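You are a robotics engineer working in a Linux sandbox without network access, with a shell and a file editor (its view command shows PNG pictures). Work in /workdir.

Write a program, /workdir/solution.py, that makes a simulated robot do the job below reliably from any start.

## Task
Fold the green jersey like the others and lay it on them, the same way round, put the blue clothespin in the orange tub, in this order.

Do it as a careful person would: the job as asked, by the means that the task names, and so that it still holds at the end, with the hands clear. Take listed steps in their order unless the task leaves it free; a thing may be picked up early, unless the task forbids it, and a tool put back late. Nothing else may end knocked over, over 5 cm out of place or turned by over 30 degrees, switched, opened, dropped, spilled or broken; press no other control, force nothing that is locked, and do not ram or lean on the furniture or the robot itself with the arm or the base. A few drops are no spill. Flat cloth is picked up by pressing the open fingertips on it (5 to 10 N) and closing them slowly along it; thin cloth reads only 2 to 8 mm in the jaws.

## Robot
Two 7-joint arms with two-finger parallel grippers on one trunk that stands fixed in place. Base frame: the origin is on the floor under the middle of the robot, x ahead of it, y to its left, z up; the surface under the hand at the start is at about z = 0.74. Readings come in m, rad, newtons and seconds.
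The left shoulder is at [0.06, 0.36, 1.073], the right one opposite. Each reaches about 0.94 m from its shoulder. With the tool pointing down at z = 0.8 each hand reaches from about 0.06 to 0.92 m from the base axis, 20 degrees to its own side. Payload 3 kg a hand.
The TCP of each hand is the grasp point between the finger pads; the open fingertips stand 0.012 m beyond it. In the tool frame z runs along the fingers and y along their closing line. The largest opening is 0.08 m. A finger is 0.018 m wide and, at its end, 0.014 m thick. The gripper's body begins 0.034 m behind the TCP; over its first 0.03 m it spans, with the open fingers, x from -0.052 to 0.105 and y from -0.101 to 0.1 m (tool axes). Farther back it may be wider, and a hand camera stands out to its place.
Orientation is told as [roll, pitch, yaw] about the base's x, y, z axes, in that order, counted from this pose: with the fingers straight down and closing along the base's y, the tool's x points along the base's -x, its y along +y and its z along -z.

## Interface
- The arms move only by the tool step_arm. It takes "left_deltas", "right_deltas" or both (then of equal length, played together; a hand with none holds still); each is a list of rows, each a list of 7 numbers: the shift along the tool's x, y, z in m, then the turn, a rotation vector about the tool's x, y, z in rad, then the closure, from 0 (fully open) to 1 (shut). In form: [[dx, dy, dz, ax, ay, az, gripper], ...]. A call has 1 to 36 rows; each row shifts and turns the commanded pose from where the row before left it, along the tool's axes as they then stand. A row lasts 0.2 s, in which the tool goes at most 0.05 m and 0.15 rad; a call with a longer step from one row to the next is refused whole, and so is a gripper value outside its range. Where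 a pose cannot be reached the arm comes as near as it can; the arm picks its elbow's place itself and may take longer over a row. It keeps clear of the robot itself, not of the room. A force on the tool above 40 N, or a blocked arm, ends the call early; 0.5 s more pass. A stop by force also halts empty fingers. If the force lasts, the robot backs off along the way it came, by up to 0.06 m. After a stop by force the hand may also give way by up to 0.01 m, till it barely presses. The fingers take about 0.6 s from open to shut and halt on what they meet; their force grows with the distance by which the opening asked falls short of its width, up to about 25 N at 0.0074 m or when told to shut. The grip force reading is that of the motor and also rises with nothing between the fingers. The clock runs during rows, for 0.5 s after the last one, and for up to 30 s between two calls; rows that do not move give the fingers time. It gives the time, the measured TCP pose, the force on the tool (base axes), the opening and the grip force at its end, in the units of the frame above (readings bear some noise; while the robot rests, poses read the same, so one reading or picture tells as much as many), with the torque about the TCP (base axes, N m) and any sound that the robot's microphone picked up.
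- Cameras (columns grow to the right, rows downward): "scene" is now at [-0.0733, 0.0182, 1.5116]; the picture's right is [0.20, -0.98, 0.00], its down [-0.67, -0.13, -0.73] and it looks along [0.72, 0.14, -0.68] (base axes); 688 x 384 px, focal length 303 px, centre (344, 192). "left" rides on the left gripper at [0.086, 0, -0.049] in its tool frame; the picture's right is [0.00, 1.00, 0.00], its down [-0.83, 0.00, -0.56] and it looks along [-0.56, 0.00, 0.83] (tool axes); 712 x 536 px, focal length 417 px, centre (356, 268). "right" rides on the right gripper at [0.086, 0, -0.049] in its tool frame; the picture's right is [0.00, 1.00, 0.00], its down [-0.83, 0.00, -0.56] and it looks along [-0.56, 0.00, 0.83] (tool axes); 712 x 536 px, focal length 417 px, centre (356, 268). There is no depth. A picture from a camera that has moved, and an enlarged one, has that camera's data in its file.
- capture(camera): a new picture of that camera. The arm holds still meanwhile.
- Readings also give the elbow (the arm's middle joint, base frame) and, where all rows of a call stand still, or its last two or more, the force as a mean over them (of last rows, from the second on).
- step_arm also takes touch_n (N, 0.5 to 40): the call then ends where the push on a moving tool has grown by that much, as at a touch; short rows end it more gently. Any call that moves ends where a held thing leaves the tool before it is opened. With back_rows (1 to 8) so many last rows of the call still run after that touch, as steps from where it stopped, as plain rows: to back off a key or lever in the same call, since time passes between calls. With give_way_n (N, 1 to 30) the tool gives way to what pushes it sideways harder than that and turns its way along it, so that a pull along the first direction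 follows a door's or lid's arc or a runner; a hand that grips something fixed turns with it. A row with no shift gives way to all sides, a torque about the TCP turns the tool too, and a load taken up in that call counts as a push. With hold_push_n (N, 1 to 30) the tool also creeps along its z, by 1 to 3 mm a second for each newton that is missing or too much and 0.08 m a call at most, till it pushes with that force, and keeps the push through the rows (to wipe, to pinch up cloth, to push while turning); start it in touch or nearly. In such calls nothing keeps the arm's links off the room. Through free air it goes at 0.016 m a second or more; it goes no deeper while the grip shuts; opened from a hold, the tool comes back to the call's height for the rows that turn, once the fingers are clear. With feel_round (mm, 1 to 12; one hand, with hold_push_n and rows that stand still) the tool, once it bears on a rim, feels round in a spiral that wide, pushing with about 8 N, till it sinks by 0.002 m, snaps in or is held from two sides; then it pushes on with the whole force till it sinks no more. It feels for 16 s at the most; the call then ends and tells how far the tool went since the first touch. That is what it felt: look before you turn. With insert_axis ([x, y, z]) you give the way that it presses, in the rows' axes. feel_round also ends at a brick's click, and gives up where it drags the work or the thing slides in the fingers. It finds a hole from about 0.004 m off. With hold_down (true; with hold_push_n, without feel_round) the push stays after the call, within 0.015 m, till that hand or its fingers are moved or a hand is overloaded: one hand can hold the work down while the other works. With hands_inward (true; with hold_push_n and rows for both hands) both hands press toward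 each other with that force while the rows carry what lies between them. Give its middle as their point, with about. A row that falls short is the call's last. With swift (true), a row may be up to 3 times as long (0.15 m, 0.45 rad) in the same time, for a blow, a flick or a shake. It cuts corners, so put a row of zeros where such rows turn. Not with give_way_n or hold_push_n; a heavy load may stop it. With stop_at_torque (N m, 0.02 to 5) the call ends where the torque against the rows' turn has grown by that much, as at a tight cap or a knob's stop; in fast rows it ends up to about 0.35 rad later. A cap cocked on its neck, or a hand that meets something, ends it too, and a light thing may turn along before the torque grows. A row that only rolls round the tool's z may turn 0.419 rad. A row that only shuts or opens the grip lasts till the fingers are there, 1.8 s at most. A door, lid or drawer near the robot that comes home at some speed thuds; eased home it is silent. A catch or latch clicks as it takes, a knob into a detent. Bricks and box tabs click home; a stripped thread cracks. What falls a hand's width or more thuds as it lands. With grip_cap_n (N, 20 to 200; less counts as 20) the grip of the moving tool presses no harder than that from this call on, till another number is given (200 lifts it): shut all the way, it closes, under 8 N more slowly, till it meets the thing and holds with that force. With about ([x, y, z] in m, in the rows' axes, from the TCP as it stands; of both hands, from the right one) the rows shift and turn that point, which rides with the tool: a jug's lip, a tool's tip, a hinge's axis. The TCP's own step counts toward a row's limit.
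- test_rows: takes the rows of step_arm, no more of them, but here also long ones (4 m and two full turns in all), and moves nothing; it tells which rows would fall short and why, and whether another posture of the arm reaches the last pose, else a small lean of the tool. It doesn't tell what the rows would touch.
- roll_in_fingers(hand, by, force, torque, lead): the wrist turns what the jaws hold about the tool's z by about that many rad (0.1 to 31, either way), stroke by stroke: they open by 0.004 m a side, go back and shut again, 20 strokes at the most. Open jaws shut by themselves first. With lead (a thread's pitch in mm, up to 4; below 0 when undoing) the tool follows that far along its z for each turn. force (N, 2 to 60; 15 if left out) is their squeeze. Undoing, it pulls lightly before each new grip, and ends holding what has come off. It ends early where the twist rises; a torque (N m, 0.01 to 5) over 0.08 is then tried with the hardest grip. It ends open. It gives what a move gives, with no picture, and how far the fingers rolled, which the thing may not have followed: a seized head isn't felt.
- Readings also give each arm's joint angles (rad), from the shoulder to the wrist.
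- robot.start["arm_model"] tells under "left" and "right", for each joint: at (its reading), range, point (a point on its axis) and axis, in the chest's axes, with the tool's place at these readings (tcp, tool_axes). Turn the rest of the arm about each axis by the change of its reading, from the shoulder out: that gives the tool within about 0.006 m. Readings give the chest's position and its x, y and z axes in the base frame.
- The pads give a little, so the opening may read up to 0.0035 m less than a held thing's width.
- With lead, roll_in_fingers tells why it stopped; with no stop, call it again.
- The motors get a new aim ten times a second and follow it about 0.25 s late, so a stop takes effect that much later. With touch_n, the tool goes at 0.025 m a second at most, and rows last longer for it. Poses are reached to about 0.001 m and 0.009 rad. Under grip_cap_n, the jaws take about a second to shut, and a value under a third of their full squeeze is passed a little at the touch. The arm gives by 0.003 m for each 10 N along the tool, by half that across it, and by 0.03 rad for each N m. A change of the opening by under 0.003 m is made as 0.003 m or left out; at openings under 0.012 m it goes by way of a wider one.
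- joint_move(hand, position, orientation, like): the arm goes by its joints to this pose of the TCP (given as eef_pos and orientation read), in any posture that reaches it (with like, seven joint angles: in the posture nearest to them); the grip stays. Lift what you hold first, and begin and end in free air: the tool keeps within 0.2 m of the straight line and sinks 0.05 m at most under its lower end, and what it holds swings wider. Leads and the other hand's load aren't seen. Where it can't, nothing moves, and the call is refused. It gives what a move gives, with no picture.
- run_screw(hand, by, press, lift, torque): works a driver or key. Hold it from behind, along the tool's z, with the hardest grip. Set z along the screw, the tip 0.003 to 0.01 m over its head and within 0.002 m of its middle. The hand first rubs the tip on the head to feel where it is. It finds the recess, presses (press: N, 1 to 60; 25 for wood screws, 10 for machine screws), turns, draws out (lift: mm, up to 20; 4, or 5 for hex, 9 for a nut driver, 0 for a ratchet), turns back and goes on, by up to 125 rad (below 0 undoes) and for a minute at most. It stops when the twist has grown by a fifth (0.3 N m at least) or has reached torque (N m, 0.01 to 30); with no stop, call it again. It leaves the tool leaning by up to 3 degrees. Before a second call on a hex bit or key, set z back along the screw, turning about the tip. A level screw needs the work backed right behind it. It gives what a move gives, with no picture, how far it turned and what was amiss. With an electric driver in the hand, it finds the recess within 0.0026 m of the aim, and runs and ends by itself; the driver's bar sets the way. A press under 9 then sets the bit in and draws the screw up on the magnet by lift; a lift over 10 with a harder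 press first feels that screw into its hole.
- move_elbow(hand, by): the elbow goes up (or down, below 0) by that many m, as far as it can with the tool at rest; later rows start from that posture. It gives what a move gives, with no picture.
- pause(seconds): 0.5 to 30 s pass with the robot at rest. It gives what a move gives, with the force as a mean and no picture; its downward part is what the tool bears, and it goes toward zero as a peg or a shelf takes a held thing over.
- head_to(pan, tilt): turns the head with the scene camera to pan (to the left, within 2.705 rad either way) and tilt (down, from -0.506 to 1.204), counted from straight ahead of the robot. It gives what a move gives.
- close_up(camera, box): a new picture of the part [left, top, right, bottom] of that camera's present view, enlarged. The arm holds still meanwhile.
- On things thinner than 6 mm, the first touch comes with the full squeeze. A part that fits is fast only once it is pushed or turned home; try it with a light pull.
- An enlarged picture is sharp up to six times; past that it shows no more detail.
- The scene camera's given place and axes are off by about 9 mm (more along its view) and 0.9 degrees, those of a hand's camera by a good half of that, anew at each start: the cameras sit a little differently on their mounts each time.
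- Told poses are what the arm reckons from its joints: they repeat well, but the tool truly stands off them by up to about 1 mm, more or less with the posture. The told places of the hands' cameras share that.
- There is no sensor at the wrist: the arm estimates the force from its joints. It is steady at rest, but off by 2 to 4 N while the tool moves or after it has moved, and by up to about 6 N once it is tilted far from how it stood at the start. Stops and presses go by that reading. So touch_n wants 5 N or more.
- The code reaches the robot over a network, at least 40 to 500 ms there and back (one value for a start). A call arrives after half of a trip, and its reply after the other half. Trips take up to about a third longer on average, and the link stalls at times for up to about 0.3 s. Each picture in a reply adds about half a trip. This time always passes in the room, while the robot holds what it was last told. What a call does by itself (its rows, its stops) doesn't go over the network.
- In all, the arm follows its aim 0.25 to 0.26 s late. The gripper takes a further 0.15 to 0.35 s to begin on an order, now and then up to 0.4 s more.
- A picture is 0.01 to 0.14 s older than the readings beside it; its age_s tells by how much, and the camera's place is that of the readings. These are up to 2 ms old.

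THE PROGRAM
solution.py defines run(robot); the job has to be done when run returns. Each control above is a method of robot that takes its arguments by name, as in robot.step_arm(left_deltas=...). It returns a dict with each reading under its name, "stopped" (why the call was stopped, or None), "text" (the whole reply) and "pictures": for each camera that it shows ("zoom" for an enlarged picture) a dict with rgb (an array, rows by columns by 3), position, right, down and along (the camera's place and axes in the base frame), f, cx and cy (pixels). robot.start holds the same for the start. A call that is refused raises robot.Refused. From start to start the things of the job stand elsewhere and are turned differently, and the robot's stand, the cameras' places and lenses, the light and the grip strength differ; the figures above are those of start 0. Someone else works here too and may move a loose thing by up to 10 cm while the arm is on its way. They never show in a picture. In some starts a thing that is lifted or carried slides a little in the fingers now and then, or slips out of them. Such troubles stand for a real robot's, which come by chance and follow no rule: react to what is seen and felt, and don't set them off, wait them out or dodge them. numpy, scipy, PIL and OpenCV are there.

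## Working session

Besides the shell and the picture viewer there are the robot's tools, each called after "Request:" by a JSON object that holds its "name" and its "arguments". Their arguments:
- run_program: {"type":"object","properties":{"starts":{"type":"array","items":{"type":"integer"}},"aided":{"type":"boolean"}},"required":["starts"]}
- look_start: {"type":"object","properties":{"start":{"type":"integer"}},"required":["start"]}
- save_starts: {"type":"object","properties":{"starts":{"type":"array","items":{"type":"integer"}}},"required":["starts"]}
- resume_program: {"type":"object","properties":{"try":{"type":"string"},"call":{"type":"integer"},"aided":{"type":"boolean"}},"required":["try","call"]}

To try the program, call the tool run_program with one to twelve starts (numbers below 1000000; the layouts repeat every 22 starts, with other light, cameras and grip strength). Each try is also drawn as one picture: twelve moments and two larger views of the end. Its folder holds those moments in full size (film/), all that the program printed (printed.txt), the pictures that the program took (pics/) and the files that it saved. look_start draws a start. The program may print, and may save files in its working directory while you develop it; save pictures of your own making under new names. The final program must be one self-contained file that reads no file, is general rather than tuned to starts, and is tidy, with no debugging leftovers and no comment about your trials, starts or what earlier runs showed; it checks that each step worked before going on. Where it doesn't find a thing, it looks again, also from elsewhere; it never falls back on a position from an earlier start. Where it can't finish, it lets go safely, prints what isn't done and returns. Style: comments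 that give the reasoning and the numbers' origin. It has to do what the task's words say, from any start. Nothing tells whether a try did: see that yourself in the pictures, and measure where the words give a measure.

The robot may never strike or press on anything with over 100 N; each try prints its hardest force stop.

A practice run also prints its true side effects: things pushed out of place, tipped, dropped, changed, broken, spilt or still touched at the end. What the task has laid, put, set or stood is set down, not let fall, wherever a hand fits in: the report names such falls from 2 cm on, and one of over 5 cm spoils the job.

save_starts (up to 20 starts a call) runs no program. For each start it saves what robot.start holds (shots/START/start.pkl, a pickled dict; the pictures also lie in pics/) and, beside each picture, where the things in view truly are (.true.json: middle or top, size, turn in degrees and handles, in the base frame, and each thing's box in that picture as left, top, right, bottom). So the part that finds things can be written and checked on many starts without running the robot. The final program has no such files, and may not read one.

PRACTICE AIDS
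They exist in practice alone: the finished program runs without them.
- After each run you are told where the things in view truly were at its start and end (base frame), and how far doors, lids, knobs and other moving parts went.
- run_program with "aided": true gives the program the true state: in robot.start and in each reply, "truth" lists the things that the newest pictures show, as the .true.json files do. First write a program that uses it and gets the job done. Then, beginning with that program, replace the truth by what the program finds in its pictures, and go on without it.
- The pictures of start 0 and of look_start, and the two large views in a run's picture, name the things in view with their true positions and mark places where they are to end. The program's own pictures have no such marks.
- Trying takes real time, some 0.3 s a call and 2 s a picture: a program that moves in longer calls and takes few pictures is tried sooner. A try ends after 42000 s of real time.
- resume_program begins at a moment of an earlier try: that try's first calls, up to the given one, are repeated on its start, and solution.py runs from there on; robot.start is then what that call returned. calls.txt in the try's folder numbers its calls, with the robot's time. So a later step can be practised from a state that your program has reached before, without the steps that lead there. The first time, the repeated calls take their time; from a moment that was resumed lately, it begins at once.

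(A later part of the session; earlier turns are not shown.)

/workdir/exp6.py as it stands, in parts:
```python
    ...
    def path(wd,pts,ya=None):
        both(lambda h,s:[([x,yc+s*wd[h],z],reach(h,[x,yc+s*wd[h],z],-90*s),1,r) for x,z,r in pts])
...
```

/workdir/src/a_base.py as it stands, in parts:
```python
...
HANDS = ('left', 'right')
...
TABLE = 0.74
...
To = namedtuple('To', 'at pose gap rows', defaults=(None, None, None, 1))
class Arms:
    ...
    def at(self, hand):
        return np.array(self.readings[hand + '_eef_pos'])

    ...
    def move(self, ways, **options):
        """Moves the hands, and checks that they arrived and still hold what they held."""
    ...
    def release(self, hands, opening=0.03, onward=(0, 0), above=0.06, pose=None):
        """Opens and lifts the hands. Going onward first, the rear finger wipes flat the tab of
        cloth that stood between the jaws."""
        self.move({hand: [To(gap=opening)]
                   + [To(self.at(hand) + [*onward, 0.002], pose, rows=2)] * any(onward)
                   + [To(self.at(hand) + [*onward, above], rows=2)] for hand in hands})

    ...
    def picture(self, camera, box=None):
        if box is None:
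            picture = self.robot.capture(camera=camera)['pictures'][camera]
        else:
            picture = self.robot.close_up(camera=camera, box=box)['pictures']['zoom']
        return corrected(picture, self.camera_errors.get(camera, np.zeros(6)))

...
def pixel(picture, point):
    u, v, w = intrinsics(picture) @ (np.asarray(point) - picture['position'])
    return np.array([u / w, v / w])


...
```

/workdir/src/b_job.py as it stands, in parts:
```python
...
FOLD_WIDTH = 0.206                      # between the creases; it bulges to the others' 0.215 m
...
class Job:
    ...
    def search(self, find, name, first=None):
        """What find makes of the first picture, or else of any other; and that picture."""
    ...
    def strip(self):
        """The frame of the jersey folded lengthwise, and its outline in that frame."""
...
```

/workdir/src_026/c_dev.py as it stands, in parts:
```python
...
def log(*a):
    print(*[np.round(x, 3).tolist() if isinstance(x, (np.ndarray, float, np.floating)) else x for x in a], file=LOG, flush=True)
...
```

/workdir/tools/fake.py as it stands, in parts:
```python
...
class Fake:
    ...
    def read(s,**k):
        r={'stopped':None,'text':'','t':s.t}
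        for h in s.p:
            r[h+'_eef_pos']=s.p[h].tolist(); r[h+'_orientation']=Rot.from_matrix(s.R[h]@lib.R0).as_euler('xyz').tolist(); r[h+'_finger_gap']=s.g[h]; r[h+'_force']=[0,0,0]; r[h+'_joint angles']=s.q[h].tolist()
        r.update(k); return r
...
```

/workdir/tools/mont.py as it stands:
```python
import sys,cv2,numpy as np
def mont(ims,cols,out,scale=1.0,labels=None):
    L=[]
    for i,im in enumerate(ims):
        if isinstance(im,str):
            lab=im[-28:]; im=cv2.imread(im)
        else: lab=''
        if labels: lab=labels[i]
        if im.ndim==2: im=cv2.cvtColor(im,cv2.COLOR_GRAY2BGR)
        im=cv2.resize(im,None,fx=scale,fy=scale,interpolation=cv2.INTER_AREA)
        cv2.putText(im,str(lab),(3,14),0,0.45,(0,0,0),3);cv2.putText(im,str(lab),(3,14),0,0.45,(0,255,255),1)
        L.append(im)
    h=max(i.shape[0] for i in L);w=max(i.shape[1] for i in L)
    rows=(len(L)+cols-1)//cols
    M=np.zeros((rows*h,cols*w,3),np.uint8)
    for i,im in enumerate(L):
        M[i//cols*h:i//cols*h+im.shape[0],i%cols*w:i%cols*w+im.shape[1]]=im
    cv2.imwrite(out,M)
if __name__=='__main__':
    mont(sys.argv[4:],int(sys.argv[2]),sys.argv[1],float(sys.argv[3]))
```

View /workdir/view/a.png

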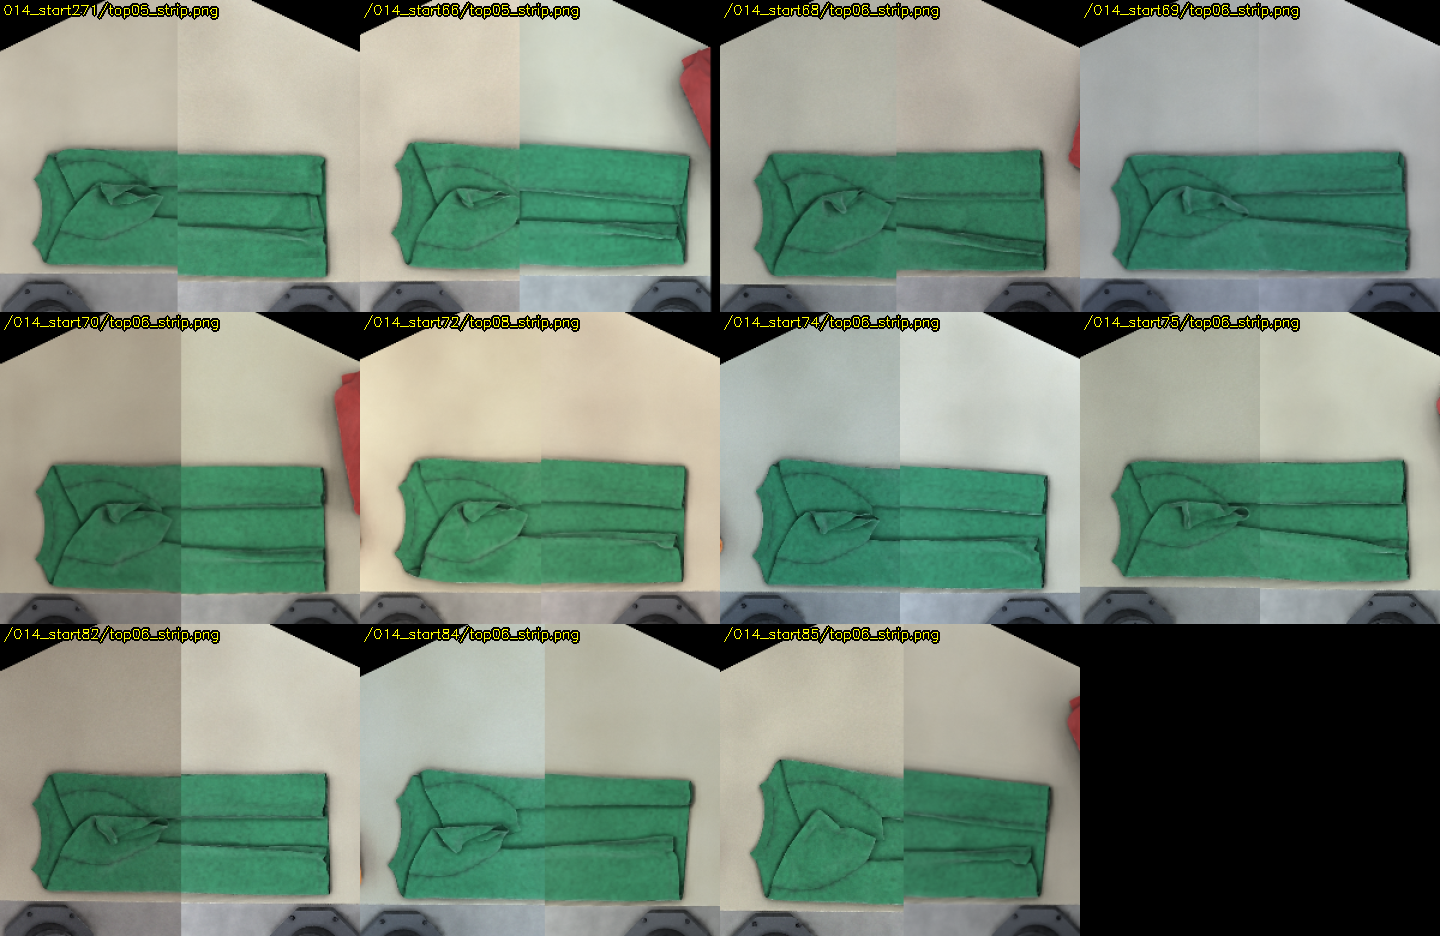

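```bash
cd /workdir; for d in runs/02[236]_start*; do a=$(grep -h "   J " $d/log.txt | tail -4 | sed "s/.*'top_z': \([0-9.]*\), 'lies_open': \([0-9.]*\).*/\1(\2)/" | tr '\n' ' '); echo $d $a $(ls $d/top*.png | tail -4 | sed 's/.*top[0-9]*_//; s/.png//' | tr '\n' ' '); done; python3 - <<'E'
import glob,sys,cv2
sys.path.insert(0,'tools')
from mont import mont
fs=[]
for d in sorted(glob.glob('runs/02[23]_start*')):
    f=sorted(glob.glob(d+'/top*_strip.png'))
    if f: fs.append(f[-1])
ims=[cv2.imread(f)[100:260] for f in fs]
mont(ims,5,'view/a.png',1.0,[f[5:17] for f in fs])
E
```

```text
runs/022_start330 0.776(0.27) 0.816(0.26) 0.816(0.26) 0.814(0.26) folded folded folded folded
runs/022_start333 0.774(0.28) 0.817(0.27) 0.817(0.27) 0.814(0.27) folded folded folded folded
runs/022_start335 0.772(0.58) 0.772(0.58) 0.772(0.58) 0.818(0.1) strip take_tip take_tip spread
runs/022_start337 0.785(0.27) 0.822(0.26) 0.822(0.26) 0.823(0.27) folded folded folded folded
runs/022_start340 0.768(0.88) 0.761(0.77) 0.766(0.54) 0.776(0.28) flat_jersey fold_near_side strip folded
runs/022_start341 0.782(0.3) 0.815(0.29) 0.816(0.29) 0.816(0.29) folded folded folded folded
runs/022_start342 0.774(0.29) 0.817(0.28) 0.816(0.28) 0.816(0.27) folded folded folded folded
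runs/022_start343 0.761(0.54) 0.774(0.27) 0.774(0.27) 0.774(0.27) strip folded take_tip take_tip
runs/022_start344 0.764(0.78) 0.77(0.58) 0.772(0.29) 0.772(0.29) fold_near_side strip take_tip take_tip
runs/022_start347 0.784(0.27) 0.815(0.27) 0.815(0.27) 0.813(0.27) folded folded folded folded
runs/022_start348 0.82(0.25) 0.82(0.25) 0.819(0.19) 0.819(0.19) folded folded take_tip take_tip
runs/022_start350 0.798(0.59) 0.815(0.29) 0.815(0.29) 0.815(0.11) spread take_tip take_tip spread
runs/023_start352 0.823(0.24) 0.814(0.26) 0.851(0.16) 0.851(0.16) take_tip take_tip take_tip take_tip
runs/023_start354 0.761(0.56) 0.776(0.28) 0.815(0.28) 0.815(0.28) strip folded folded folded
runs/023_start357 0.837(0.11) 0.801(0.28) 0.801(0.28) 0.822(0.09) spread take_tip take_tip spread
runs/023_start358 0.827(0.28) 0.821(0.28) 0.825(0.24) 0.825(0.24) take_tip take_tip take_tip take_tip
runs/023_start360 0.821(0.25) 0.821(0.25) 0.821(0.25) 0.812(0.1) take_tip take_tip take_tip spread
runs/023_start362 0.827(0.26) 0.826(0.56) 0.809(0.27) 0.813(0.11) take_tip spread take_tip spread
runs/023_start365 0.819(0.28) 0.82(0.28) 0.82(0.28) 0.823(0.27) folded folded folded folded
runs/023_start366 0.825(0.24) 0.84(0.16) 0.84(0.16) 0.806(0.09) take_tip take_tip take_tip spread
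runs/023_start368 0.776(0.3) 0.776(0.3) 0.823(0.56) 0.771(0.86) folded take_tip spread flat_jersey
runs/023_start370 0.827(0.26) 0.804(0.12) 0.799(0.3) 0.806(0.16) take_tip spread take_tip spread
runs/023_start371 0.765(0.57) 0.809(0.27) 0.813(0.23) 0.822(0.2) strip take_tip take_tip take_tip
runs/023_start372 0.839(0.15) 0.838(0.16) 0.799(0.33) 0.816(0.28) take_tip take_tip take_tip take_tip
runs/026_start374 0.762(0.54) 0.776(0.28) 0.815(0.27) 0.815(0.27) strip folded folded folded
runs/026_start376 0.776(0.52) 0.782(0.25) 0.822(0.26) 0.82(0.26) strip folded folded folded
runs/026_start378 0.761(0.53) 0.776(0.27) 0.816(0.27) 0.813(0.27) strip folded folded folded
runs/026_start380 0.763(0.54) 0.778(0.28) 0.815(0.27) 0.817(0.27) strip folded folded folded
runs/026_start381 0.762(0.54) 0.778(0.27) 0.819(0.28) 0.819(0.28) strip folded folded folded
runs/026_start383 0.761(0.56) 0.774(0.29) 0.813(0.28) 0.813(0.28) strip folded folded folded
runs/026_start385 0.772(0.52) 0.779(0.28) 0.82(0.26) 0.817(0.26) strip folded folded folded
runs/026_start387 0.762(0.54) 0.777(0.27) 0.814(0.28) 0.821(0.28) strip folded folded folded
runs/026_start388 0.767(0.53) 0.782(0.27) 0.82(0.26) 0.819(0.25) strip folded folded folded
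runs/026_start389 0.767(0.51) 0.802(0.26) 0.815(0.26) 0.817(0.26) strip folded folded folded
runs/026_start394 0.763(0.54) 0.774(0.27) 0.817(0.27) 0.816(0.27) strip folded folded folded
runs/026_start395 0.801(0.33) 0.804(0.28) 0.793(0.44) 0.802(0.31) spread take_tip spread flat_jersey
```

View /workdir/view/a.png

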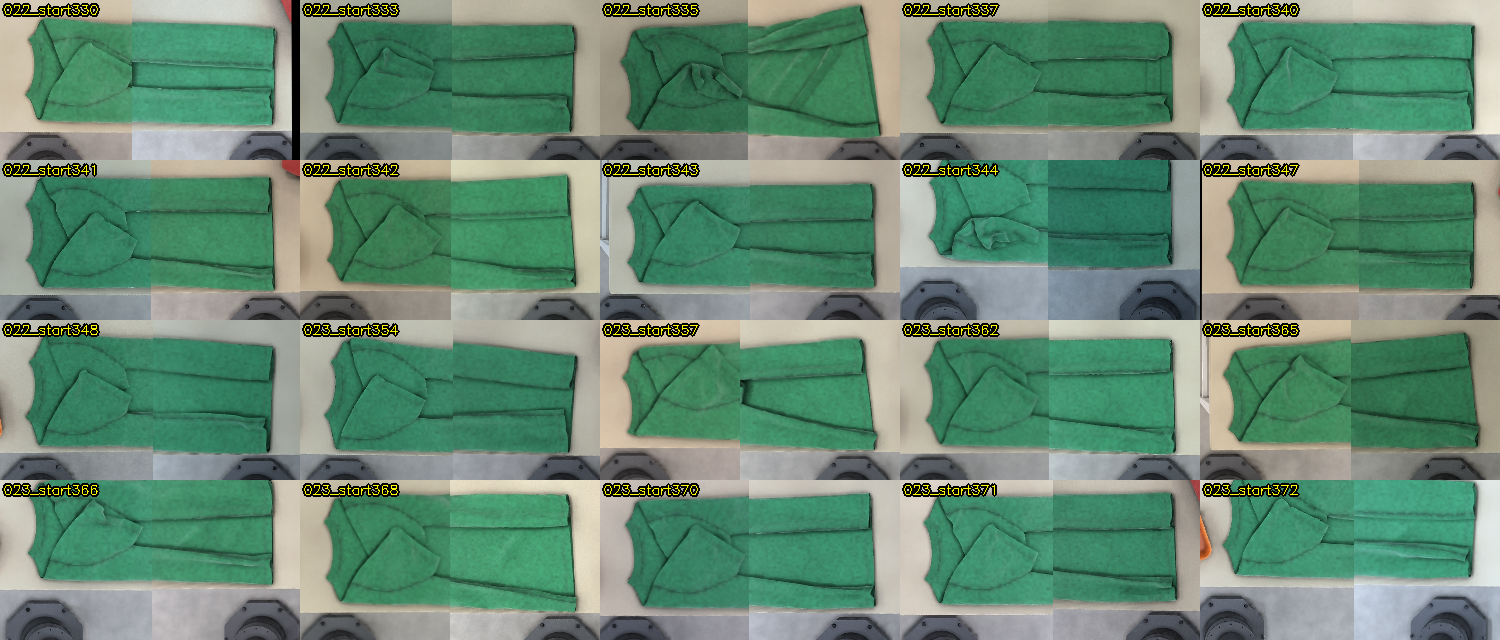

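```bash
cd /workdir; python3 - <<'E'
import glob,re
for d in sorted(glob.glob('runs/019_start*')+glob.glob('runs/02[2367]_start*')):
    try: L=open(d+'/log.txt').read().split('\n')
    except: continue
    for i,l in enumerate(L):
        if 'fold_near_side/release' in l:
            prev=L[i-1]
            t=lambda l: float(re.search(r' t ([\d.]+)',l).group(1))
            try: dt=t(l)-t(prev)
            except: continue
            g=re.findall(r'gap ([\d.]+)',prev); pos=re.findall(r'n\d+ (\[[^]]*\])',prev)
            pin=[x for x in L[max(0,i-9):i-1] if 'fold_near_side/pinch' in x and '| l ' in x]
            pp=re.findall(r'l n\d+ (\[[^]]*\]) F\[[^]]*, ([-\d.]+)\]',pin[-1])[0] if pin else ''
            fl=[x for x in L[i:i+12] if x.startswith('   strip') or 'second side' in x]
            J=[re.search(r"top_z': ([\d.]+)",x).group(1) for x in L[i:i+12] if x.startswith('   J')][:1]
            print(d[5:],f'{dt:.1f}',g,pos[0],len(pin),pp,J,re.sub(r'.*\[\[','',fl[0])[:52] if fl else '')
E
```

```text
019_start308 2.1 ['0.003', '0.004'] [0.6296, 0.1997, 0.7726] 1 ('[0.5349, 0.2262, 0.7546]', '9.5') ['0.762'] FLAWS the second side fold is crooked [0.004, 0.006,
019_start309 2.1 ['0.004', '0.0025'] [0.6211, 0.2409, 0.7727] 1 ('[0.5336, 0.2279, 0.7546]', '10.5') ['0.764'] FLAWS the second side fold is crooked [0.016, -0.004
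019_start310 3.0 ['0.0036', '0.003'] [0.6283, 0.1027, 0.7723] 1 ('[0.5361, 0.109, 0.7548]', '9.1') ['0.762'] FLAWS the second side fold is crooked [0.01, -0.004,
019_start312 6.4 ['0.0036', '0.0043'] [0.6312, 0.1186, 0.7729] 1 ('[0.5433, 0.103, 0.7543]', '9.2') ['0.764'] FLAWS the second side fold is crooked [-0.007, -0.00
019_start314 3.3 ['0.0036', '0.0032'] [0.6355, 0.0494, 0.7733] 1 ('[0.5328, 0.0658, 0.7548]', '8.6') ['0.762'] FLAWS the second side fold is crooked [0.012, 0.004,
019_start315 2.0 ['0.0041', '0.0043'] [0.6376, 0.0929, 0.7761] 1 ('[0.5419, 0.1036, 0.7553]', '4.1') ['0.766'] FLAWS the second side fold is crooked [0.004, -0.006
019_start318 2.7 ['0.0027', '0.0049'] [0.6348, 0.0831, 0.772] 1 ('[0.5428, 0.0777, 0.7548]', '8.0') ['0.765'] FLAWS the second side fold is crooked [-0.002, -0.00
019_start319 2.8 ['0.0028', '0.0025'] [0.6293, 0.146, 0.7711] 1 ('[0.536, 0.1456, 0.7549]', '9.1') ['0.762'] FLAWS the second side fold is crooked [0.011, 0.001,
019_start321 2.1 ['0.0042', '0.0042'] [0.6388, -0.0149, 0.7729] 1 ('[0.5417, 0.0035, 0.7548]', '11.4') ['0.769'] FLAWS the second side fold is crooked [0.011, -0.007
019_start324 2.9 ['0.0036', '0.0039'] [0.6316, 0.0981, 0.7717] 1 ('[0.5508, 0.0821, 0.7546]', '10.5') ['0.767'] FLAWS the second side fold is crooked [-0.008, 0.0, 
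022_start330 2.1 ['0.0029', '0.0045'] [0.6273, 0.2189, 0.772] 6 ('[0.5548, 0.2462, 0.7576]', '-0.1') ['0.764'] FLAWS the second side fold is crooked [-0.006, -0.00
022_start333 2.4 ['0.0031', '0.0043'] [0.6289, 0.1246, 0.7731] 2 ('[0.5357, 0.1269, 0.7544]', '9.8') ['0.765'] FLAWS the second side fold is crooked [0.008, -0.006
022_start335 2.1 ['0.0042', '0.0032'] [0.6049, 0.0831, 0.7705] 4 ('[0.5423, 0.1168, 0.7547]', '11.3') ['0.772'] FLAWS the second side fold is crooked [0.044, -0.006
022_start337 2.2 ['0.0039', '0.0035'] [0.6392, 0.106, 0.7727] 2 ('[0.543, 0.0979, 0.7552]', '9.4') ['0.765'] FLAWS the second side fold is crooked [-0.005, 0.003
022_start340 2.1 ['0.003', '0.0032'] [0.6366, 0.0939, 0.7706] 2 ('[0.5372, 0.0846, 0.7545]', '9.9') ['0.766'] FLAWS the second side fold is crooked [0.005, 0.005,
022_start341 2.3 ['0.0029', '0.0031'] [0.6179, 0.1334, 0.7725] 2 ('[0.5392, 0.1294, 0.7548]', '9.4') ['0.762'] FLAWS the second side fold is crooked [0.011, -0.003
022_start342 2.2 ['0.0033', '0.0042'] [0.6259, 0.0667, 0.7717] 2 ('[0.5386, 0.0699, 0.7546]', '9.7') ['0.765'] FLAWS the second side fold is crooked [0.014, 0.002,
022_start343 2.1 ['0.003', '0.0034'] [0.6414, 0.0078, 0.7717] 2 ('[0.5431, 0.01, 0.7547]', '6.9') ['0.761'] FLAWS the second side fold is crooked [0.009, -0.003
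022_start344 2.1 ['0.0042', '0.0033'] [0.6436, 0.0984, 0.7731] 2 ('[0.5877, 0.1014, 0.7546]', '9.2') ['0.77'] FLAWS the second side fold is crooked [0.001, 0.006,
022_start347 2.0 ['0.0029', '0.0036'] [0.6327, 0.2119, 0.7755] 2 ('[0.5389, 0.1929, 0.7551]', '5.2') ['0.762'] FLAWS the second side fold is crooked [0.004, -0.009
022_start348 2.2 ['0.004', '0.004'] [0.6164, 0.0907, 0.7729] 2 ('[0.5353, 0.0664, 0.7547]', '9.4') ['0.761'] FLAWS the second side fold is crooked [-0.0, 0.0, 0.
023_start354 2.2 ['0.0032', '0.0025'] [0.6176, 0.1313, 0.772] 2 ('[0.5351, 0.0968, 0.7551]', '8.5') ['0.761'] FLAWS the second side fold is crooked [-0.004, 0.016
023_start357 2.2 ['0.0031', '0.0044'] [0.6279, 0.0791, 0.7711] 4 ('[0.5499, 0.1073, 0.7544]', '8.9') ['0.771'] FLAWS the second side fold is crooked [0.002, -0.028
023_start362 2.5 ['0.0034', '0.0037'] [0.6208, 0.0591, 0.7726] 2 ('[0.5386, 0.0662, 0.7547]', '12.1') ['0.762'] FLAWS the second side fold is crooked [0.014, 0.0, -
023_start365 6.7 ['0.0036', '0.0037'] [0.6259, 0.0031, 0.7717] 4 ('[0.5476, 0.0242, 0.755]', '7.8') ['0.763'] FLAWS the second side fold is crooked [0.008, -0.014
023_start366 6.7 ['0.0036', '0.0034'] [0.6685, 0.0952, 0.7759] 2 ('[0.5926, 0.0983, 0.7553]', '1.4') ['0.765'] FLAWS the second side fold is crooked [0.008, 0.0, 0
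023_start368 2.1 ['0.0032', '0.0037'] [0.617, 0.1036, 0.7733] 2 ('[0.5394, 0.1066, 0.7551]', '6.5') ['0.766'] FLAWS the second side fold is crooked [0.012, 0.0, 0
023_start370 2.1 ['0.0034', '0.0034'] [0.6304, 0.0442, 0.7712] 2 ('[0.5398, 0.0539, 0.7545]', '7.6') ['0.763'] FLAWS the second side fold is crooked [0.008, -0.008
023_start371 2.6 ['0.004', '0.0053'] [0.6213, 0.1031, 0.7727] 2 ('[0.5466, 0.1035, 0.7547]', '10.0') ['0.765'] FLAWS the second side fold is crooked [0.0, -0.008, 
023_start372 2.6 ['0.0029', '0.0038'] [0.6717, 0.0268, 0.7738] 2 ('[0.5962, 0.0188, 0.7549]', '5.4') ['0.765'] FLAWS the second side fold is crooked [-0.01, 0.004,
026_start374 2.0 ['0.0038', '0.0032'] [0.6372, 0.2005, 0.7733] 2 ('[0.5369, 0.2355, 0.7548]', '4.6') ['0.762'] FLAWS the second side fold is crooked [0.006, 0.0, 0
026_start376 7.1 ['0.0035', '0.0043'] [0.6288, 0.1037, 0.7785] 6 ('[0.5562, 0.0969, 0.7559]', '1.5') ['0.776'] FLAWS the second side fold is crooked [0.004, -0.006
026_start378 2.1 ['0.0039', '0.0036'] [0.634, 0.1189, 0.7734] 2 ('[0.5388, 0.1146, 0.7549]', '7.0') ['0.761'] FLAWS the second side fold is crooked [0.004, -0.002
026_start380 2.5 ['0.0026', '0.004'] [0.6392, 0.0723, 0.7714] 2 ('[0.5448, 0.0675, 0.7546]', '8.0') ['0.763'] FLAWS the second side fold is crooked [0.002, 0.002,
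026_start381 2.3 ['0.0038', '0.0038'] [0.6333, 0.1026, 0.7737] 2 ('[0.5444, 0.1018, 0.7548]', '7.3') ['0.762'] FLAWS the second side fold is crooked [0.01, 0.0, 0.
026_start383 2.2 ['0.0031', '0.0039'] [0.6316, 0.1056, 0.7716] 2 ('[0.5434, 0.1048, 0.7547]', '9.4') ['0.761'] FLAWS the second side fold is crooked [0.006, 0.0, 0
026_start385 6.4 ['0.0027', '0.0045'] [0.6452, 0.1553, 0.7722] 2 ('[0.5428, 0.1513, 0.7548]', '7.9') ['0.772'] FLAWS the second side fold is crooked [0.005, 0.003,
026_start387 2.0 ['0.003', '0.0042'] [0.638, 0.0109, 0.773] 2 ('[0.5334, 0.0058, 0.7547]', '9.2') ['0.762'] FLAWS the second side fold is crooked [0.01, 0.0, 0.
026_start388 2.1 ['0.0039', '0.0027'] [0.661, 0.1078, 0.7718] 2 ('[0.5932, 0.1008, 0.7552]', '9.6') ['0.767'] FLAWS the second side fold is crooked [0.0, -0.002, 
026_start389 2.1 ['0.0035', '0.0043'] [0.6314, 0.0765, 0.7725] 4 ('[0.5477, 0.0714, 0.7546]', '11.2') ['0.767'] FLAWS the second side fold is crooked [0.004, -0.006
026_start394 2.0 ['0.0037', '0.0037'] [0.656, -0.0023, 0.7715] 2 ('[0.5851, 0.0008, 0.7547]', '7.2') ['0.763'] FLAWS the second side fold is crooked [0.012, 0.002,
026_start395 6.7 ['0.0042', '0.0045'] [0.6366, 0.102, 0.7717] 2 ('[0.542, 0.102, 0.7549]', '9.6') ['0.778'] FLAWS the second side fold is crooked [-0.016, -0.05
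027_start397 2.1 ['0.0038', '0.0031'] [0.6365, 0.2125, 0.7738] 2 ('[0.536, 0.2131, 0.7547]', '6.9') ['0.762'] FLAWS the second side fold is crooked [0.01, 0.002, 
027_start399 6.5 ['0.003', '0.0046'] [0.6391, 0.1131, 0.7712] 2 ('[0.5391, 0.105, 0.7548]', '10.4') ['0.767'] FLAWS the second side fold is crooked [0.002, -0.008
027_start401 2.2 ['0.0039', '0.0035'] [0.6355, 0.1039, 0.7724] 2 ('[0.5486, 0.099, 0.7552]', '9.9') ['0.768'] FLAWS the second side fold is crooked [0.008, 0.004,
027_start406 2.1 ['0.0027', '0.0031'] [0.6317, 0.0743, 0.7719] 2 ('[0.5397, 0.0693, 0.7551]', '10.0') ['0.768'] FLAWS the second side fold is crooked [-0.006, 0.0, 
027_start408 2.5 ['0.0028', '0.0035'] [0.6402, 0.0612, 0.7723] 2 ('[0.538, 0.0647, 0.7549]', '9.1') ['0.763'] FLAWS the second side fold is crooked [0.0, -0.004, 
027_start412 2.4 ['0.004', '0.0027'] [0.6272, 0.1032, 0.7726] 2 ('[0.5368, 0.1022, 0.7548]', '11.1') ['0.761'] FLAWS the second side fold is crooked [0.008, -0.002
027_start413 2.2 ['0.0036', '0.0029'] [0.6309, 0.1712, 0.7724] 2 ('[0.5454, 0.1703, 0.7547]', '11.5') ['0.769'] FLAWS the second side fold is crooked [0.014, 0.006,
027_start414 6.4 ['0.0043', '0.0046'] [0.6383, 0.0407, 0.7718] 2 ('[0.5395, 0.0356, 0.7551]', '10.2') ['0.786'] FLAWS the second side fold is crooked [-0.02, -0.058
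```

```bash
cd /workdir; cp -r src src_027; cat tools/ed.py; grep -h "^PLAN\|table_edge" runs/027_start414/log.txt runs/026_start395/log.txt | cut -c1-200; cat src/g_dev.py; sed -n 85,89p runs/027_start414/calls.txt; grep -n "^#8[6-9]" runs/027_start414/log.txt | cut -c1-80; cat > src/r_wipe.py <<'E'


def _resumed(robot):
    job = Job(robot); job.attempt = 1; job.width = FOLD_WIDTH
    a = job.arms
    a.asked = {h: 0 for h in HANDS}
    job.front = 0.51; job.hem = a.at('right')[1] - 0.02
    cuff = a.at('left')[:2]; corner = a.at('right')[:2]
    def peek(tag):
        p = a.picture('scene', [int(v) for v in np.r_[pixel(a.picture('scene'), [0.62, cuff[1] - 0.05, 0.76]) - [60, 40], pixel(a.picture('scene'), [0.62, cuff[1] - 0.05, 0.76]) + [60, 40]]])
        cv2.imwrite(f'peek_{tag}_scene.png', p['rgb'][..., ::-1])
        cv2.imwrite(f'peek_{tag}_left.png', a.picture('left')['rgb'][..., ::-1])
    variant(job, a, cuff, corner, peek)
    try: job.strip()
    except Setback: pass
_run = _resumed
E
cat > src/s_var.py <<'E'

def variant(job, a, cuff, corner, peek):
    peek('0')
    a.move({h: [To(gap=0.03)] for h in HANDS}); peek('1')
    a.move({h: [To(a.at(h) + [0.035, 0, 0.002], rows=2), To(a.at(h) + [0.035, 0, 0.06], rows=2)] for h in HANDS}); peek('2')
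    z = TABLE + 0.033
    a.move({'left': [To([*cuff - [0.055, 0], z + 0.05], None, 0.01), To([*cuff - [0.055, 0], z], rows=2)]}); peek('3')
    a.move({'left': [To([*cuff + [0.0, 0], z], rows=3)]}); peek('4')
    a.move({'left': [To([*cuff + [0.03, 0], z + 0.02], rows=2), To([*cuff + [0.04, 0], z + 0.05], rows=2)]}); peek('5')
E
./make.sh c_dev.py g_dev.py r_wipe.py s_var.py
```

```text
import re
def sub(path, old, new):
    s = open(path).read(); assert s.count(old) == 1, (s.count(old), old); open(path, 'w').write(s.replace(old, new))
def method(path, name, new):
    s = open(path).read()
    m = re.search(r'^    def %s\(.*?(?=^    def |^    @|^    # -----|^\S)' % name, s, re.S | re.M); assert m, name
    tail = '\n\n' if s[m.end()] != ' ' else '\n'
    open(path, 'w').write(s[:m.start()] + (new.strip('\n') + '\n' + tail if new else '') + s[m.end():])
A, B = '/workdir/src/a_base.py', '/workdir/src/b_job.py'
   table_edge 0.511
   table_edge -0.864
   table_edge 0.362
   table_edge 0.513
   table_edge -0.779
   table_edge 0.469

# ---- extra logs and pictures
_require = require
def require(ok, msg):
    if 'crooked' in msg:
        import sys
        log('FLAWS', msg, np.array(sys._getframe(1).f_locals['flaws']))
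    _require(ok, msg)
def snap(self, xy=None):
    xy = (self.arms.at('right')[:2] + self.arms.at('left')[:2]) / 2 if xy is None else xy
    self.robot.head_to(pan=float(np.arctan2(xy[1], xy[0] + 0.07)), tilt=0.68)
    self.arms.picture('scene', [214, 102, 474, 272])
def truth(self, tag):
    T = getattr(self.robot, 'truth', {}); J = T.get('green soccer jersey', {})
    log('PILE', tag, self.pile, [(k[7:11], t['centre'], t['yaw'] + 90) for k, t in T.items() if 'folded' in k], 'green', J.get('centre'), J.get('size'), J.get('top_z'))
_folded = Job.folded
def _fold(self, guess, z):
    r = _folded(self, guess, z); laid, o = r
    more = 'out', laid.clearance(o).max(), 'corner', max(distance(o, c).min() for c in laid.corners())
    if z > 0.77: log('LAID', self.pile.local(laid.origin), wrap(laid.yaw - self.pile.yaw), laid.size, self.pile.size, *more); truth(self, 'laid'); snap(self, self.pile.origin)
    else: log('BUNDLE', laid, self.pile.size, *more)
    return r
Job.folded = _fold

_catch = Job.catch_corner
def _caught(self, upper, lower):
    r = _catch(self, upper, lower); J = self.robot.truth.get('green soccer jersey', {})
    log('CATCH', lower, r, 'gap', self.arms.gap(lower) * 1000, 'lower, upper', [(lambda d: ("hem" if np.argmin(d) < 2 else "cuff", round(float(min(d)), 2)))([distance(c, self.arms.at(h)) for c in J.get("own_corners", [[0, 0, 0]])[:4]]) for h in (lower, upper)]); return r
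Job.catch_corner = _caught
85 135.6 s capture
86 135.7 s capture
87 138.5 s step_arm
88 145.5 s step_arm
89 150.4 s step_arm
116:#86 from_above/pictures_from capture right real 2 t None
119:#87 fold_near_side/pinch   real 52 t 138.5 | l n11 [0.5395, 0.0367, 0.755] F
120:#88 fold_near_side/pinch   real 386 t 145.5 | l n3 [0.5395, 0.0356, 0.7551] 
121:#89 fold_and_lay/fold_near_side   real 295 t 150.4 | l n18 [0.6383, 0.0407, 
1707 /workdir/solution.py
```

Request:
{"name": "resume_program", "arguments": {"try": "027_start414", "call": 89, "aided": true}}

```text
start 414: the program ran to its end; ended at 166 s after 32 calls; force stops 0; side effects: pin tub was pushed out of place; picture: runs/028_start414/film.png
truly, at the start (base frame, m): green soccer jersey middle [0.737, -0.236, 0.766], its own corners (two of the hem, then the upper outer ends) [[0.693, -0.276, 0.746], [0.702, -0.224, 0.742], [0.757, -0.264, 0.741], [0.686, -0.099, 0.747]], the middle of its top edge [0.761, -0.186, 0.742], 20% lying open; blue clothespin middle [0.765, 0.176, 0.748], turned -65.0 degrees; pin tub top [0.618, 0.143, 0.744], turned -82.0 degrees; orange tub middle [0.618, 0.143, 0.76], turned -82.0 degrees; yellow clothespin middle [0.641, 0.146, 0.752], turned -86.0 degrees; folded red soccer jersey middle [0.692, -0.54, 0.771], turned -74.0 degrees; folded blue soccer jersey middle [0.706, -0.538, 0.75], turned -76.0 degrees
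truly, at the end (base frame, m): green soccer jersey middle [0.642, -0.054, 0.748], its own corners (two of the hem, then the upper outer ends) [[0.658, -0.29, 0.744], [0.581, -0.288, 0.764], [0.632, 0.079, 0.769], [0.574, 0.074, 0.748]], the middle of its top edge [0.63, 0.158, 0.742], 45% lying open; blue clothespin middle [0.758, 0.321, 0.748], turned -64.0 degrees; pin tub top [0.597, 0.324, 0.744], turned -81.0 degrees; yellow clothespin middle [0.628, 0.328, 0.752], turned -86.0 degrees; orange tub middle [0.597, 0.324, 0.76], turned -81.0 degrees; folded red soccer jersey middle [0.692, -0.54, 0.771], turned -74.0 degrees; folded blue soccer jersey middle [0.706, -0.538, 0.75], turned -76.0 degrees
```

```bash
cd /workdir; ls -d runs/028*; cat runs/028*/log.txt | cut -c1-250
```

```text
runs/028_start414
#1 variant/peek capture scene real 4 t None
#2 variant/peek capture scene real 8 t None
#3 variant/peek close_up scene real 6 t None
#4 variant/peek capture left real 8 t None
#5 _resumed/variant   real 258 t 156.4 | l n1 [0.6384, 0.0406, 0.7718] F[-0.8, 1.0, -0.7] gap 0.0305 q[0.3, 0.8, 0.2, 1.7, -0.2, 0.7, -0.9] | r n1 [0.5405, -0.2985, 0.7649] F[-0.7, 1.7, 0.5] gap 0.0305 q[0.3, 0.5, -0.1, 2.4, 0.2, 0.3, -1.6]
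#6 variant/peek capture scene real 4 t None
#7 variant/peek capture scene real 5 t None
#8 variant/peek close_up scene real 4 t None
#9 variant/peek capture left real 5 t None
#10 _resumed/variant   real 67 t 158.3 | l n4 [0.6731, 0.0402, 0.8324] F[0.1, 0.2, 1.0] gap 0.0305 q[0.3, 0.8, 0.2, 1.6, -0.2, 0.8, -1.0] | r n4 [0.5751, -0.2982, 0.8261] F[-2.8, 1.3, 0.0] gap 0.0305 q[0.3, 0.4, -0.2, 2.3, 0.1, 0.5, -1.5]
#11 variant/peek capture scene real 4 t None
#12 variant/peek capture scene real 6 t None
#13 variant/peek close_up scene real 5 t None
#14 variant/peek capture left real 6 t None
#15 _resumed/variant   real 25 t 160.2 | l n4 [0.5827, 0.041, 0.7726] F[0.7, -0.3, -0.1] gap 0.0103 q[0.4, 0.7, 0.2, 1.9, -0.2, 0.6, -0.9]
#16 variant/peek capture scene real 2 t None
#17 variant/peek capture scene real 2 t None
#18 variant/peek close_up scene real 1 t None
#19 variant/peek capture left real 2 t None
#20 _resumed/variant   real 47 t 161.8 | l n3 [0.6395, 0.0402, 0.7732] F[0.1, -0.6, 0.6] gap 0.0103 q[0.3, 0.8, 0.2, 1.7, -0.2, 0.7, -0.9]
#21 variant/peek capture scene real 5 t None
#22 variant/peek capture scene real 7 t None
#23 variant/peek close_up scene real 7 t None
#24 variant/peek capture left real 7 t None
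#25 _resumed/variant   real 61 t 163.6 | l n4 [0.678, 0.0407, 0.8231] F[-0.7, -0.5, 0.3] gap 0.0103 q[0.3, 0.8, 0.2, 1.6, -0.2, 0.8, -1.0]
#26 variant/peek capture scene real 3 t None
#27 variant/peek capture scene real 4 t None
#28 variant/peek close_up scene real 5 t None
#29 variant/peek capture left real 7 t None
#30 from_above/pictures_from   real 105 t 165.8 | l n6 [0.6399, 0.1559, 1.0507] F[1.0, -1.7, 0.7] gap 0.0794 q[0.1, 0.2, 0.2, 1.8, -0.1, 1.1, -1.2] | r n6 [0.6399, -0.3235, 1.0495] F[-0.7, 0.2, 1.9] gap 0.0794 q[0.2, 0.1, -0.2, 2.0, 0.0, 1.1, -1.5]
#31 from_above/pictures_from capture left real 2 t None
#32 from_above/pictures_from capture right real 2 t None
   J {'own_corners': [[0.658, -0.29, 0.744], [0.581, -0.288, 0.764], [0.632, 0.079, 0.769], [0.574, 0.074, 0.748]], 'neck': [0.63, 0.158, 0.742], 'top_z': 0.785, 'lies_open': 0.45}
FLAWS the second side fold is crooked [-0.022, -0.038, -0.03, -0.022, -0.008]
SETBACK the second side fold is crooked
end {'green soccer jersey': ([0.642, -0.054, 0.748], None), 'blue clothespin': ([0.758, 0.321, 0.748], -64.0), 'yellow clothespin': ([0.628, 0.328, 0.752], -86.0), 'orange tub': ([0.597, 0.324, 0.76], -81.0), 'folded red soccer jersey': ([0.692, -0.5
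```

```bash
cd /workdir; d=runs/028_start414; python3 - <<'E'
import sys,cv2,glob
sys.path.insert(0,'tools')
from mont import mont
d='runs/028_start414/'
ims=[];lab=[]
for k in range(6):
    ims.append(cv2.resize(cv2.imread(d+f'peek_{k}_left.png'),(520,390)));lab.append(f'left {k}')
for k in (0,2,3,4,5):
    ims.append(cv2.resize(cv2.imread(d+f'peek_{k}_scene.png'),(520,347)));lab.append(f'scene {k}')
ims.append(cv2.resize(cv2.imread(glob.glob(d+'top*')[0]),(450,390)));lab.append('top')
mont(ims,3,'view/a.png',1.0,lab)
E
```

```text
(no output)
```

View /workdir/view/a.png

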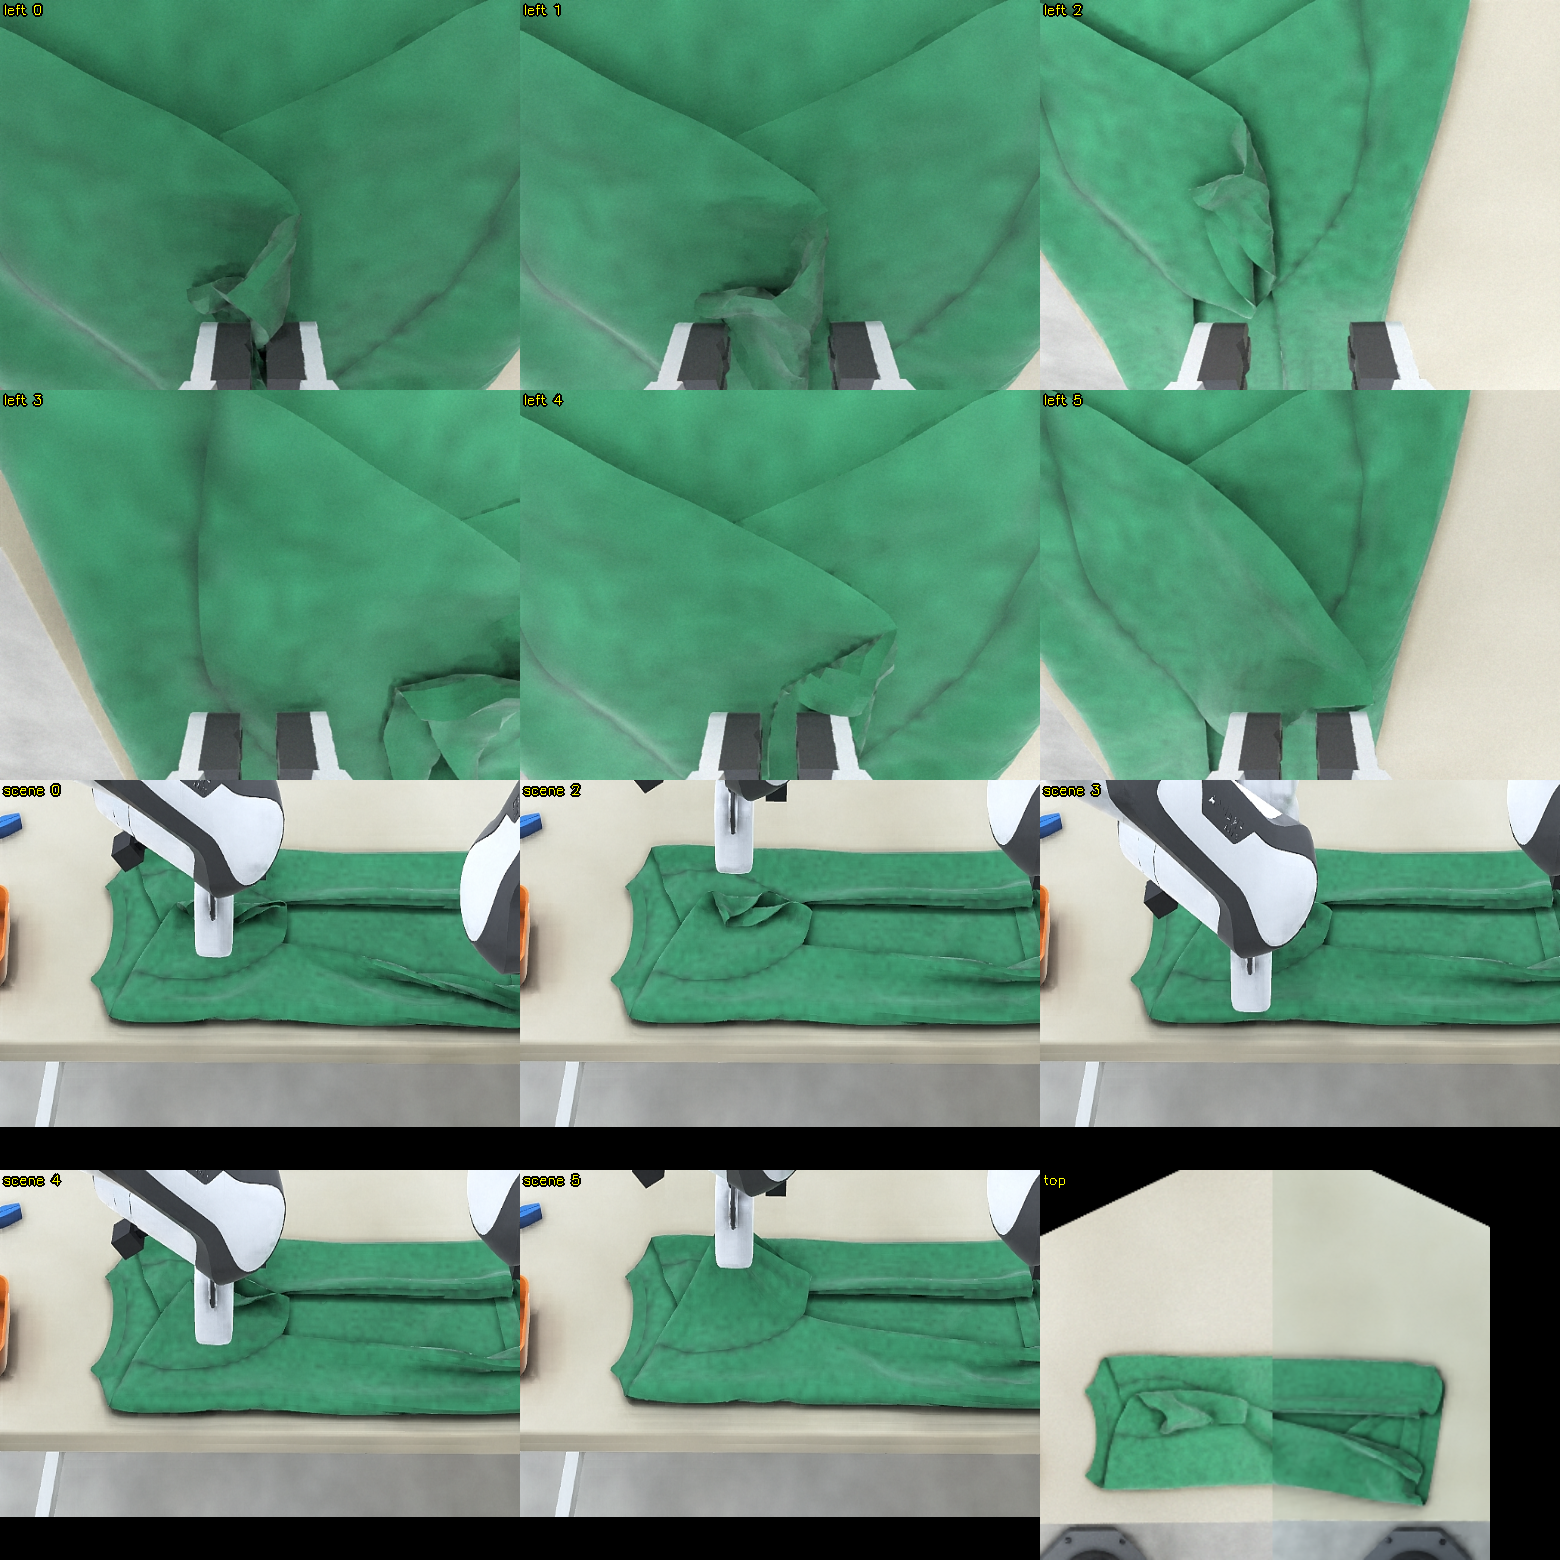

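```bash
cd /workdir; cat > src/s_var.py <<'E'

def variant(job, a, cuff, corner, peek):
    a.release(HANDS, onward=(0.035, 0))
    z = TABLE + 0.033
    a.move({'left': [To([*cuff - [0.055, 0], z + 0.05], None, 0.0), To([*cuff - [0.055, 0], z], rows=2)]})
    a.move({'left': [To([*cuff + [0.0, 0], z], rows=3)]}); peek('0')
    a.move({'left': [To([*cuff + [0.04, 0], z + 0.004], rows=2), To([*cuff + [0.04, 0], z + 0.05], rows=2)]}); peek('1')
E
./make.sh c_dev.py g_dev.py r_wipe.py s_var.py
cat > tools/peek.py <<'E'
import sys,cv2,glob
sys.path.insert(0,'tools')
from mont import mont
d=glob.glob(f'runs/{sys.argv[1]}_*')[0]+'/'
fs=sorted(glob.glob(d+'peek_*_left.png'))+sorted(glob.glob(d+'peek_*_scene.png'))+sorted(glob.glob(d+'top*'))
ims=[cv2.imread(f) for f in fs]; ims=[cv2.resize(i,(400,int(400*i.shape[0]/i.shape[1]))) for i in ims]
mont(ims,int(sys.argv[2]) if len(sys.argv)>2 else 3,'view/a.png',1.0,[f[-16:] for f in fs])
E
```

```text
1705 /workdir/solution.py
```

Request:
{"name": "resume_program", "arguments": {"try": "027_start414", "call": 89, "aided": true}}

```text
start 414: the program ran to its end; ended at 164 s after 15 calls; force stops 0; side effects: pin tub was pushed out of place; picture: runs/029_start414/film.png
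truly, at the start (base frame, m): green soccer jersey middle [0.737, -0.236, 0.766], its own corners (two of the hem, then the upper outer ends) [[0.693, -0.276, 0.746], [0.702, -0.224, 0.742], [0.757, -0.264, 0.741], [0.686, -0.099, 0.747]], the middle of its top edge [0.761, -0.186, 0.742], 20% lying open; blue clothespin middle [0.765, 0.176, 0.748], turned -65.0 degrees; pin tub top [0.618, 0.143, 0.744], turned -82.0 degrees; orange tub middle [0.618, 0.143, 0.76], turned -82.0 degrees; yellow clothespin middle [0.641, 0.146, 0.752], turned -86.0 degrees; folded red soccer jersey middle [0.692, -0.54, 0.771], turned -74.0 degrees; folded blue soccer jersey middle [0.706, -0.538, 0.75], turned -76.0 degrees
truly, at the end (base frame, m): green soccer jersey middle [0.629, -0.059, 0.747], its own corners (two of the hem, then the upper outer ends) [[0.66, -0.295, 0.744], [0.564, -0.304, 0.773], [0.694, 0.062, 0.754], [0.574, 0.074, 0.747]], the middle of its top edge [0.63, 0.157, 0.742], 53% lying open; blue clothespin middle [0.758, 0.321, 0.748], turned -64.0 degrees; pin tub top [0.597, 0.324, 0.744], turned -81.0 degrees; yellow clothespin middle [0.628, 0.328, 0.752], turned -86.0 degrees; orange tub middle [0.597, 0.324, 0.76], turned -81.0 degrees; folded red soccer jersey middle [0.692, -0.54, 0.771], turned -74.0 degrees; folded blue soccer jersey middle [0.706, -0.538, 0.75], turned -76.0 degrees
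```

```bash
cd /workdir; grep -v peek runs/029*/log.txt | cut -c1-200; python3 tools/peek.py 029
```

```text
#1 variant/release   real 170 t 156.7 | l n5 [0.6732, 0.04, 0.8314] F[1.6, -1.7, -0.1] gap 0.0305 q[0.3, 0.8, 0.2, 1.6, -0.2, 0.8, -1.0] | r n5 [0.5752, -0.2981, 0.8252] F[0.9, 1.0, 1.3] gap 0.0305 q[
#2 _resumed/variant   real 18 t 158.2 | l n4 [0.5836, 0.0406, 0.7741] F[1.8, 0.6, 0.3] gap 0.0 q[0.4, 0.7, 0.2, 1.9, -0.2, 0.6, -0.9]
#3 _resumed/variant   real 23 t 159.4 | l n3 [0.6378, 0.0414, 0.7727] F[-1.5, 2.4, -0.7] gap 0.0 q[0.3, 0.8, 0.2, 1.7, -0.2, 0.7, -0.9]
#8 _resumed/variant   real 35 t 161.2 | l n4 [0.6792, 0.0405, 0.823] F[-1.4, -0.5, -1.1] gap 0.0 q[0.3, 0.8, 0.2, 1.6, -0.2, 0.8, -1.0]
#13 from_above/pictures_from   real 6 t 163.5 | l n6 [0.6397, 0.1557, 1.0505] F[-1.0, -1.0, 2.1] gap 0.0799 q[0.1, 0.2, 0.2, 1.8, -0.1, 1.1, -1.2] | r n6 [0.6398, -0.323, 1.0507] F[-2.2, 0.7, 1.2] gap
#14 from_above/pictures_from capture left real 2 t None
#15 from_above/pictures_from capture right real 1 t None
   J {'own_corners': [[0.66, -0.295, 0.744], [0.564, -0.304, 0.773], [0.694, 0.062, 0.754], [0.574, 0.074, 0.747]], 'neck': [0.63, 0.157, 0.742], 'top_z': 0.773, 'lies_open': 0.53}
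FLAWS the second side fold is crooked [-0.014, -0.004, 0.0, -0.004, 0.003]
   strip (F(0.623,-0.314 88.7), [[-0.095, 0.097], [-0.1, 0.102], [-0.106, 0.1]], np.float64(0.481))
end {'green soccer jersey': ([0.629, -0.059, 0.747], None), 'blue clothespin': ([0.758, 0.321, 0.748], -64.0), 'yellow clothespin': ([0.628, 0.328, 0.752], -86.0), 'orange tub': ([0.597, 0.324, 0.76],
```

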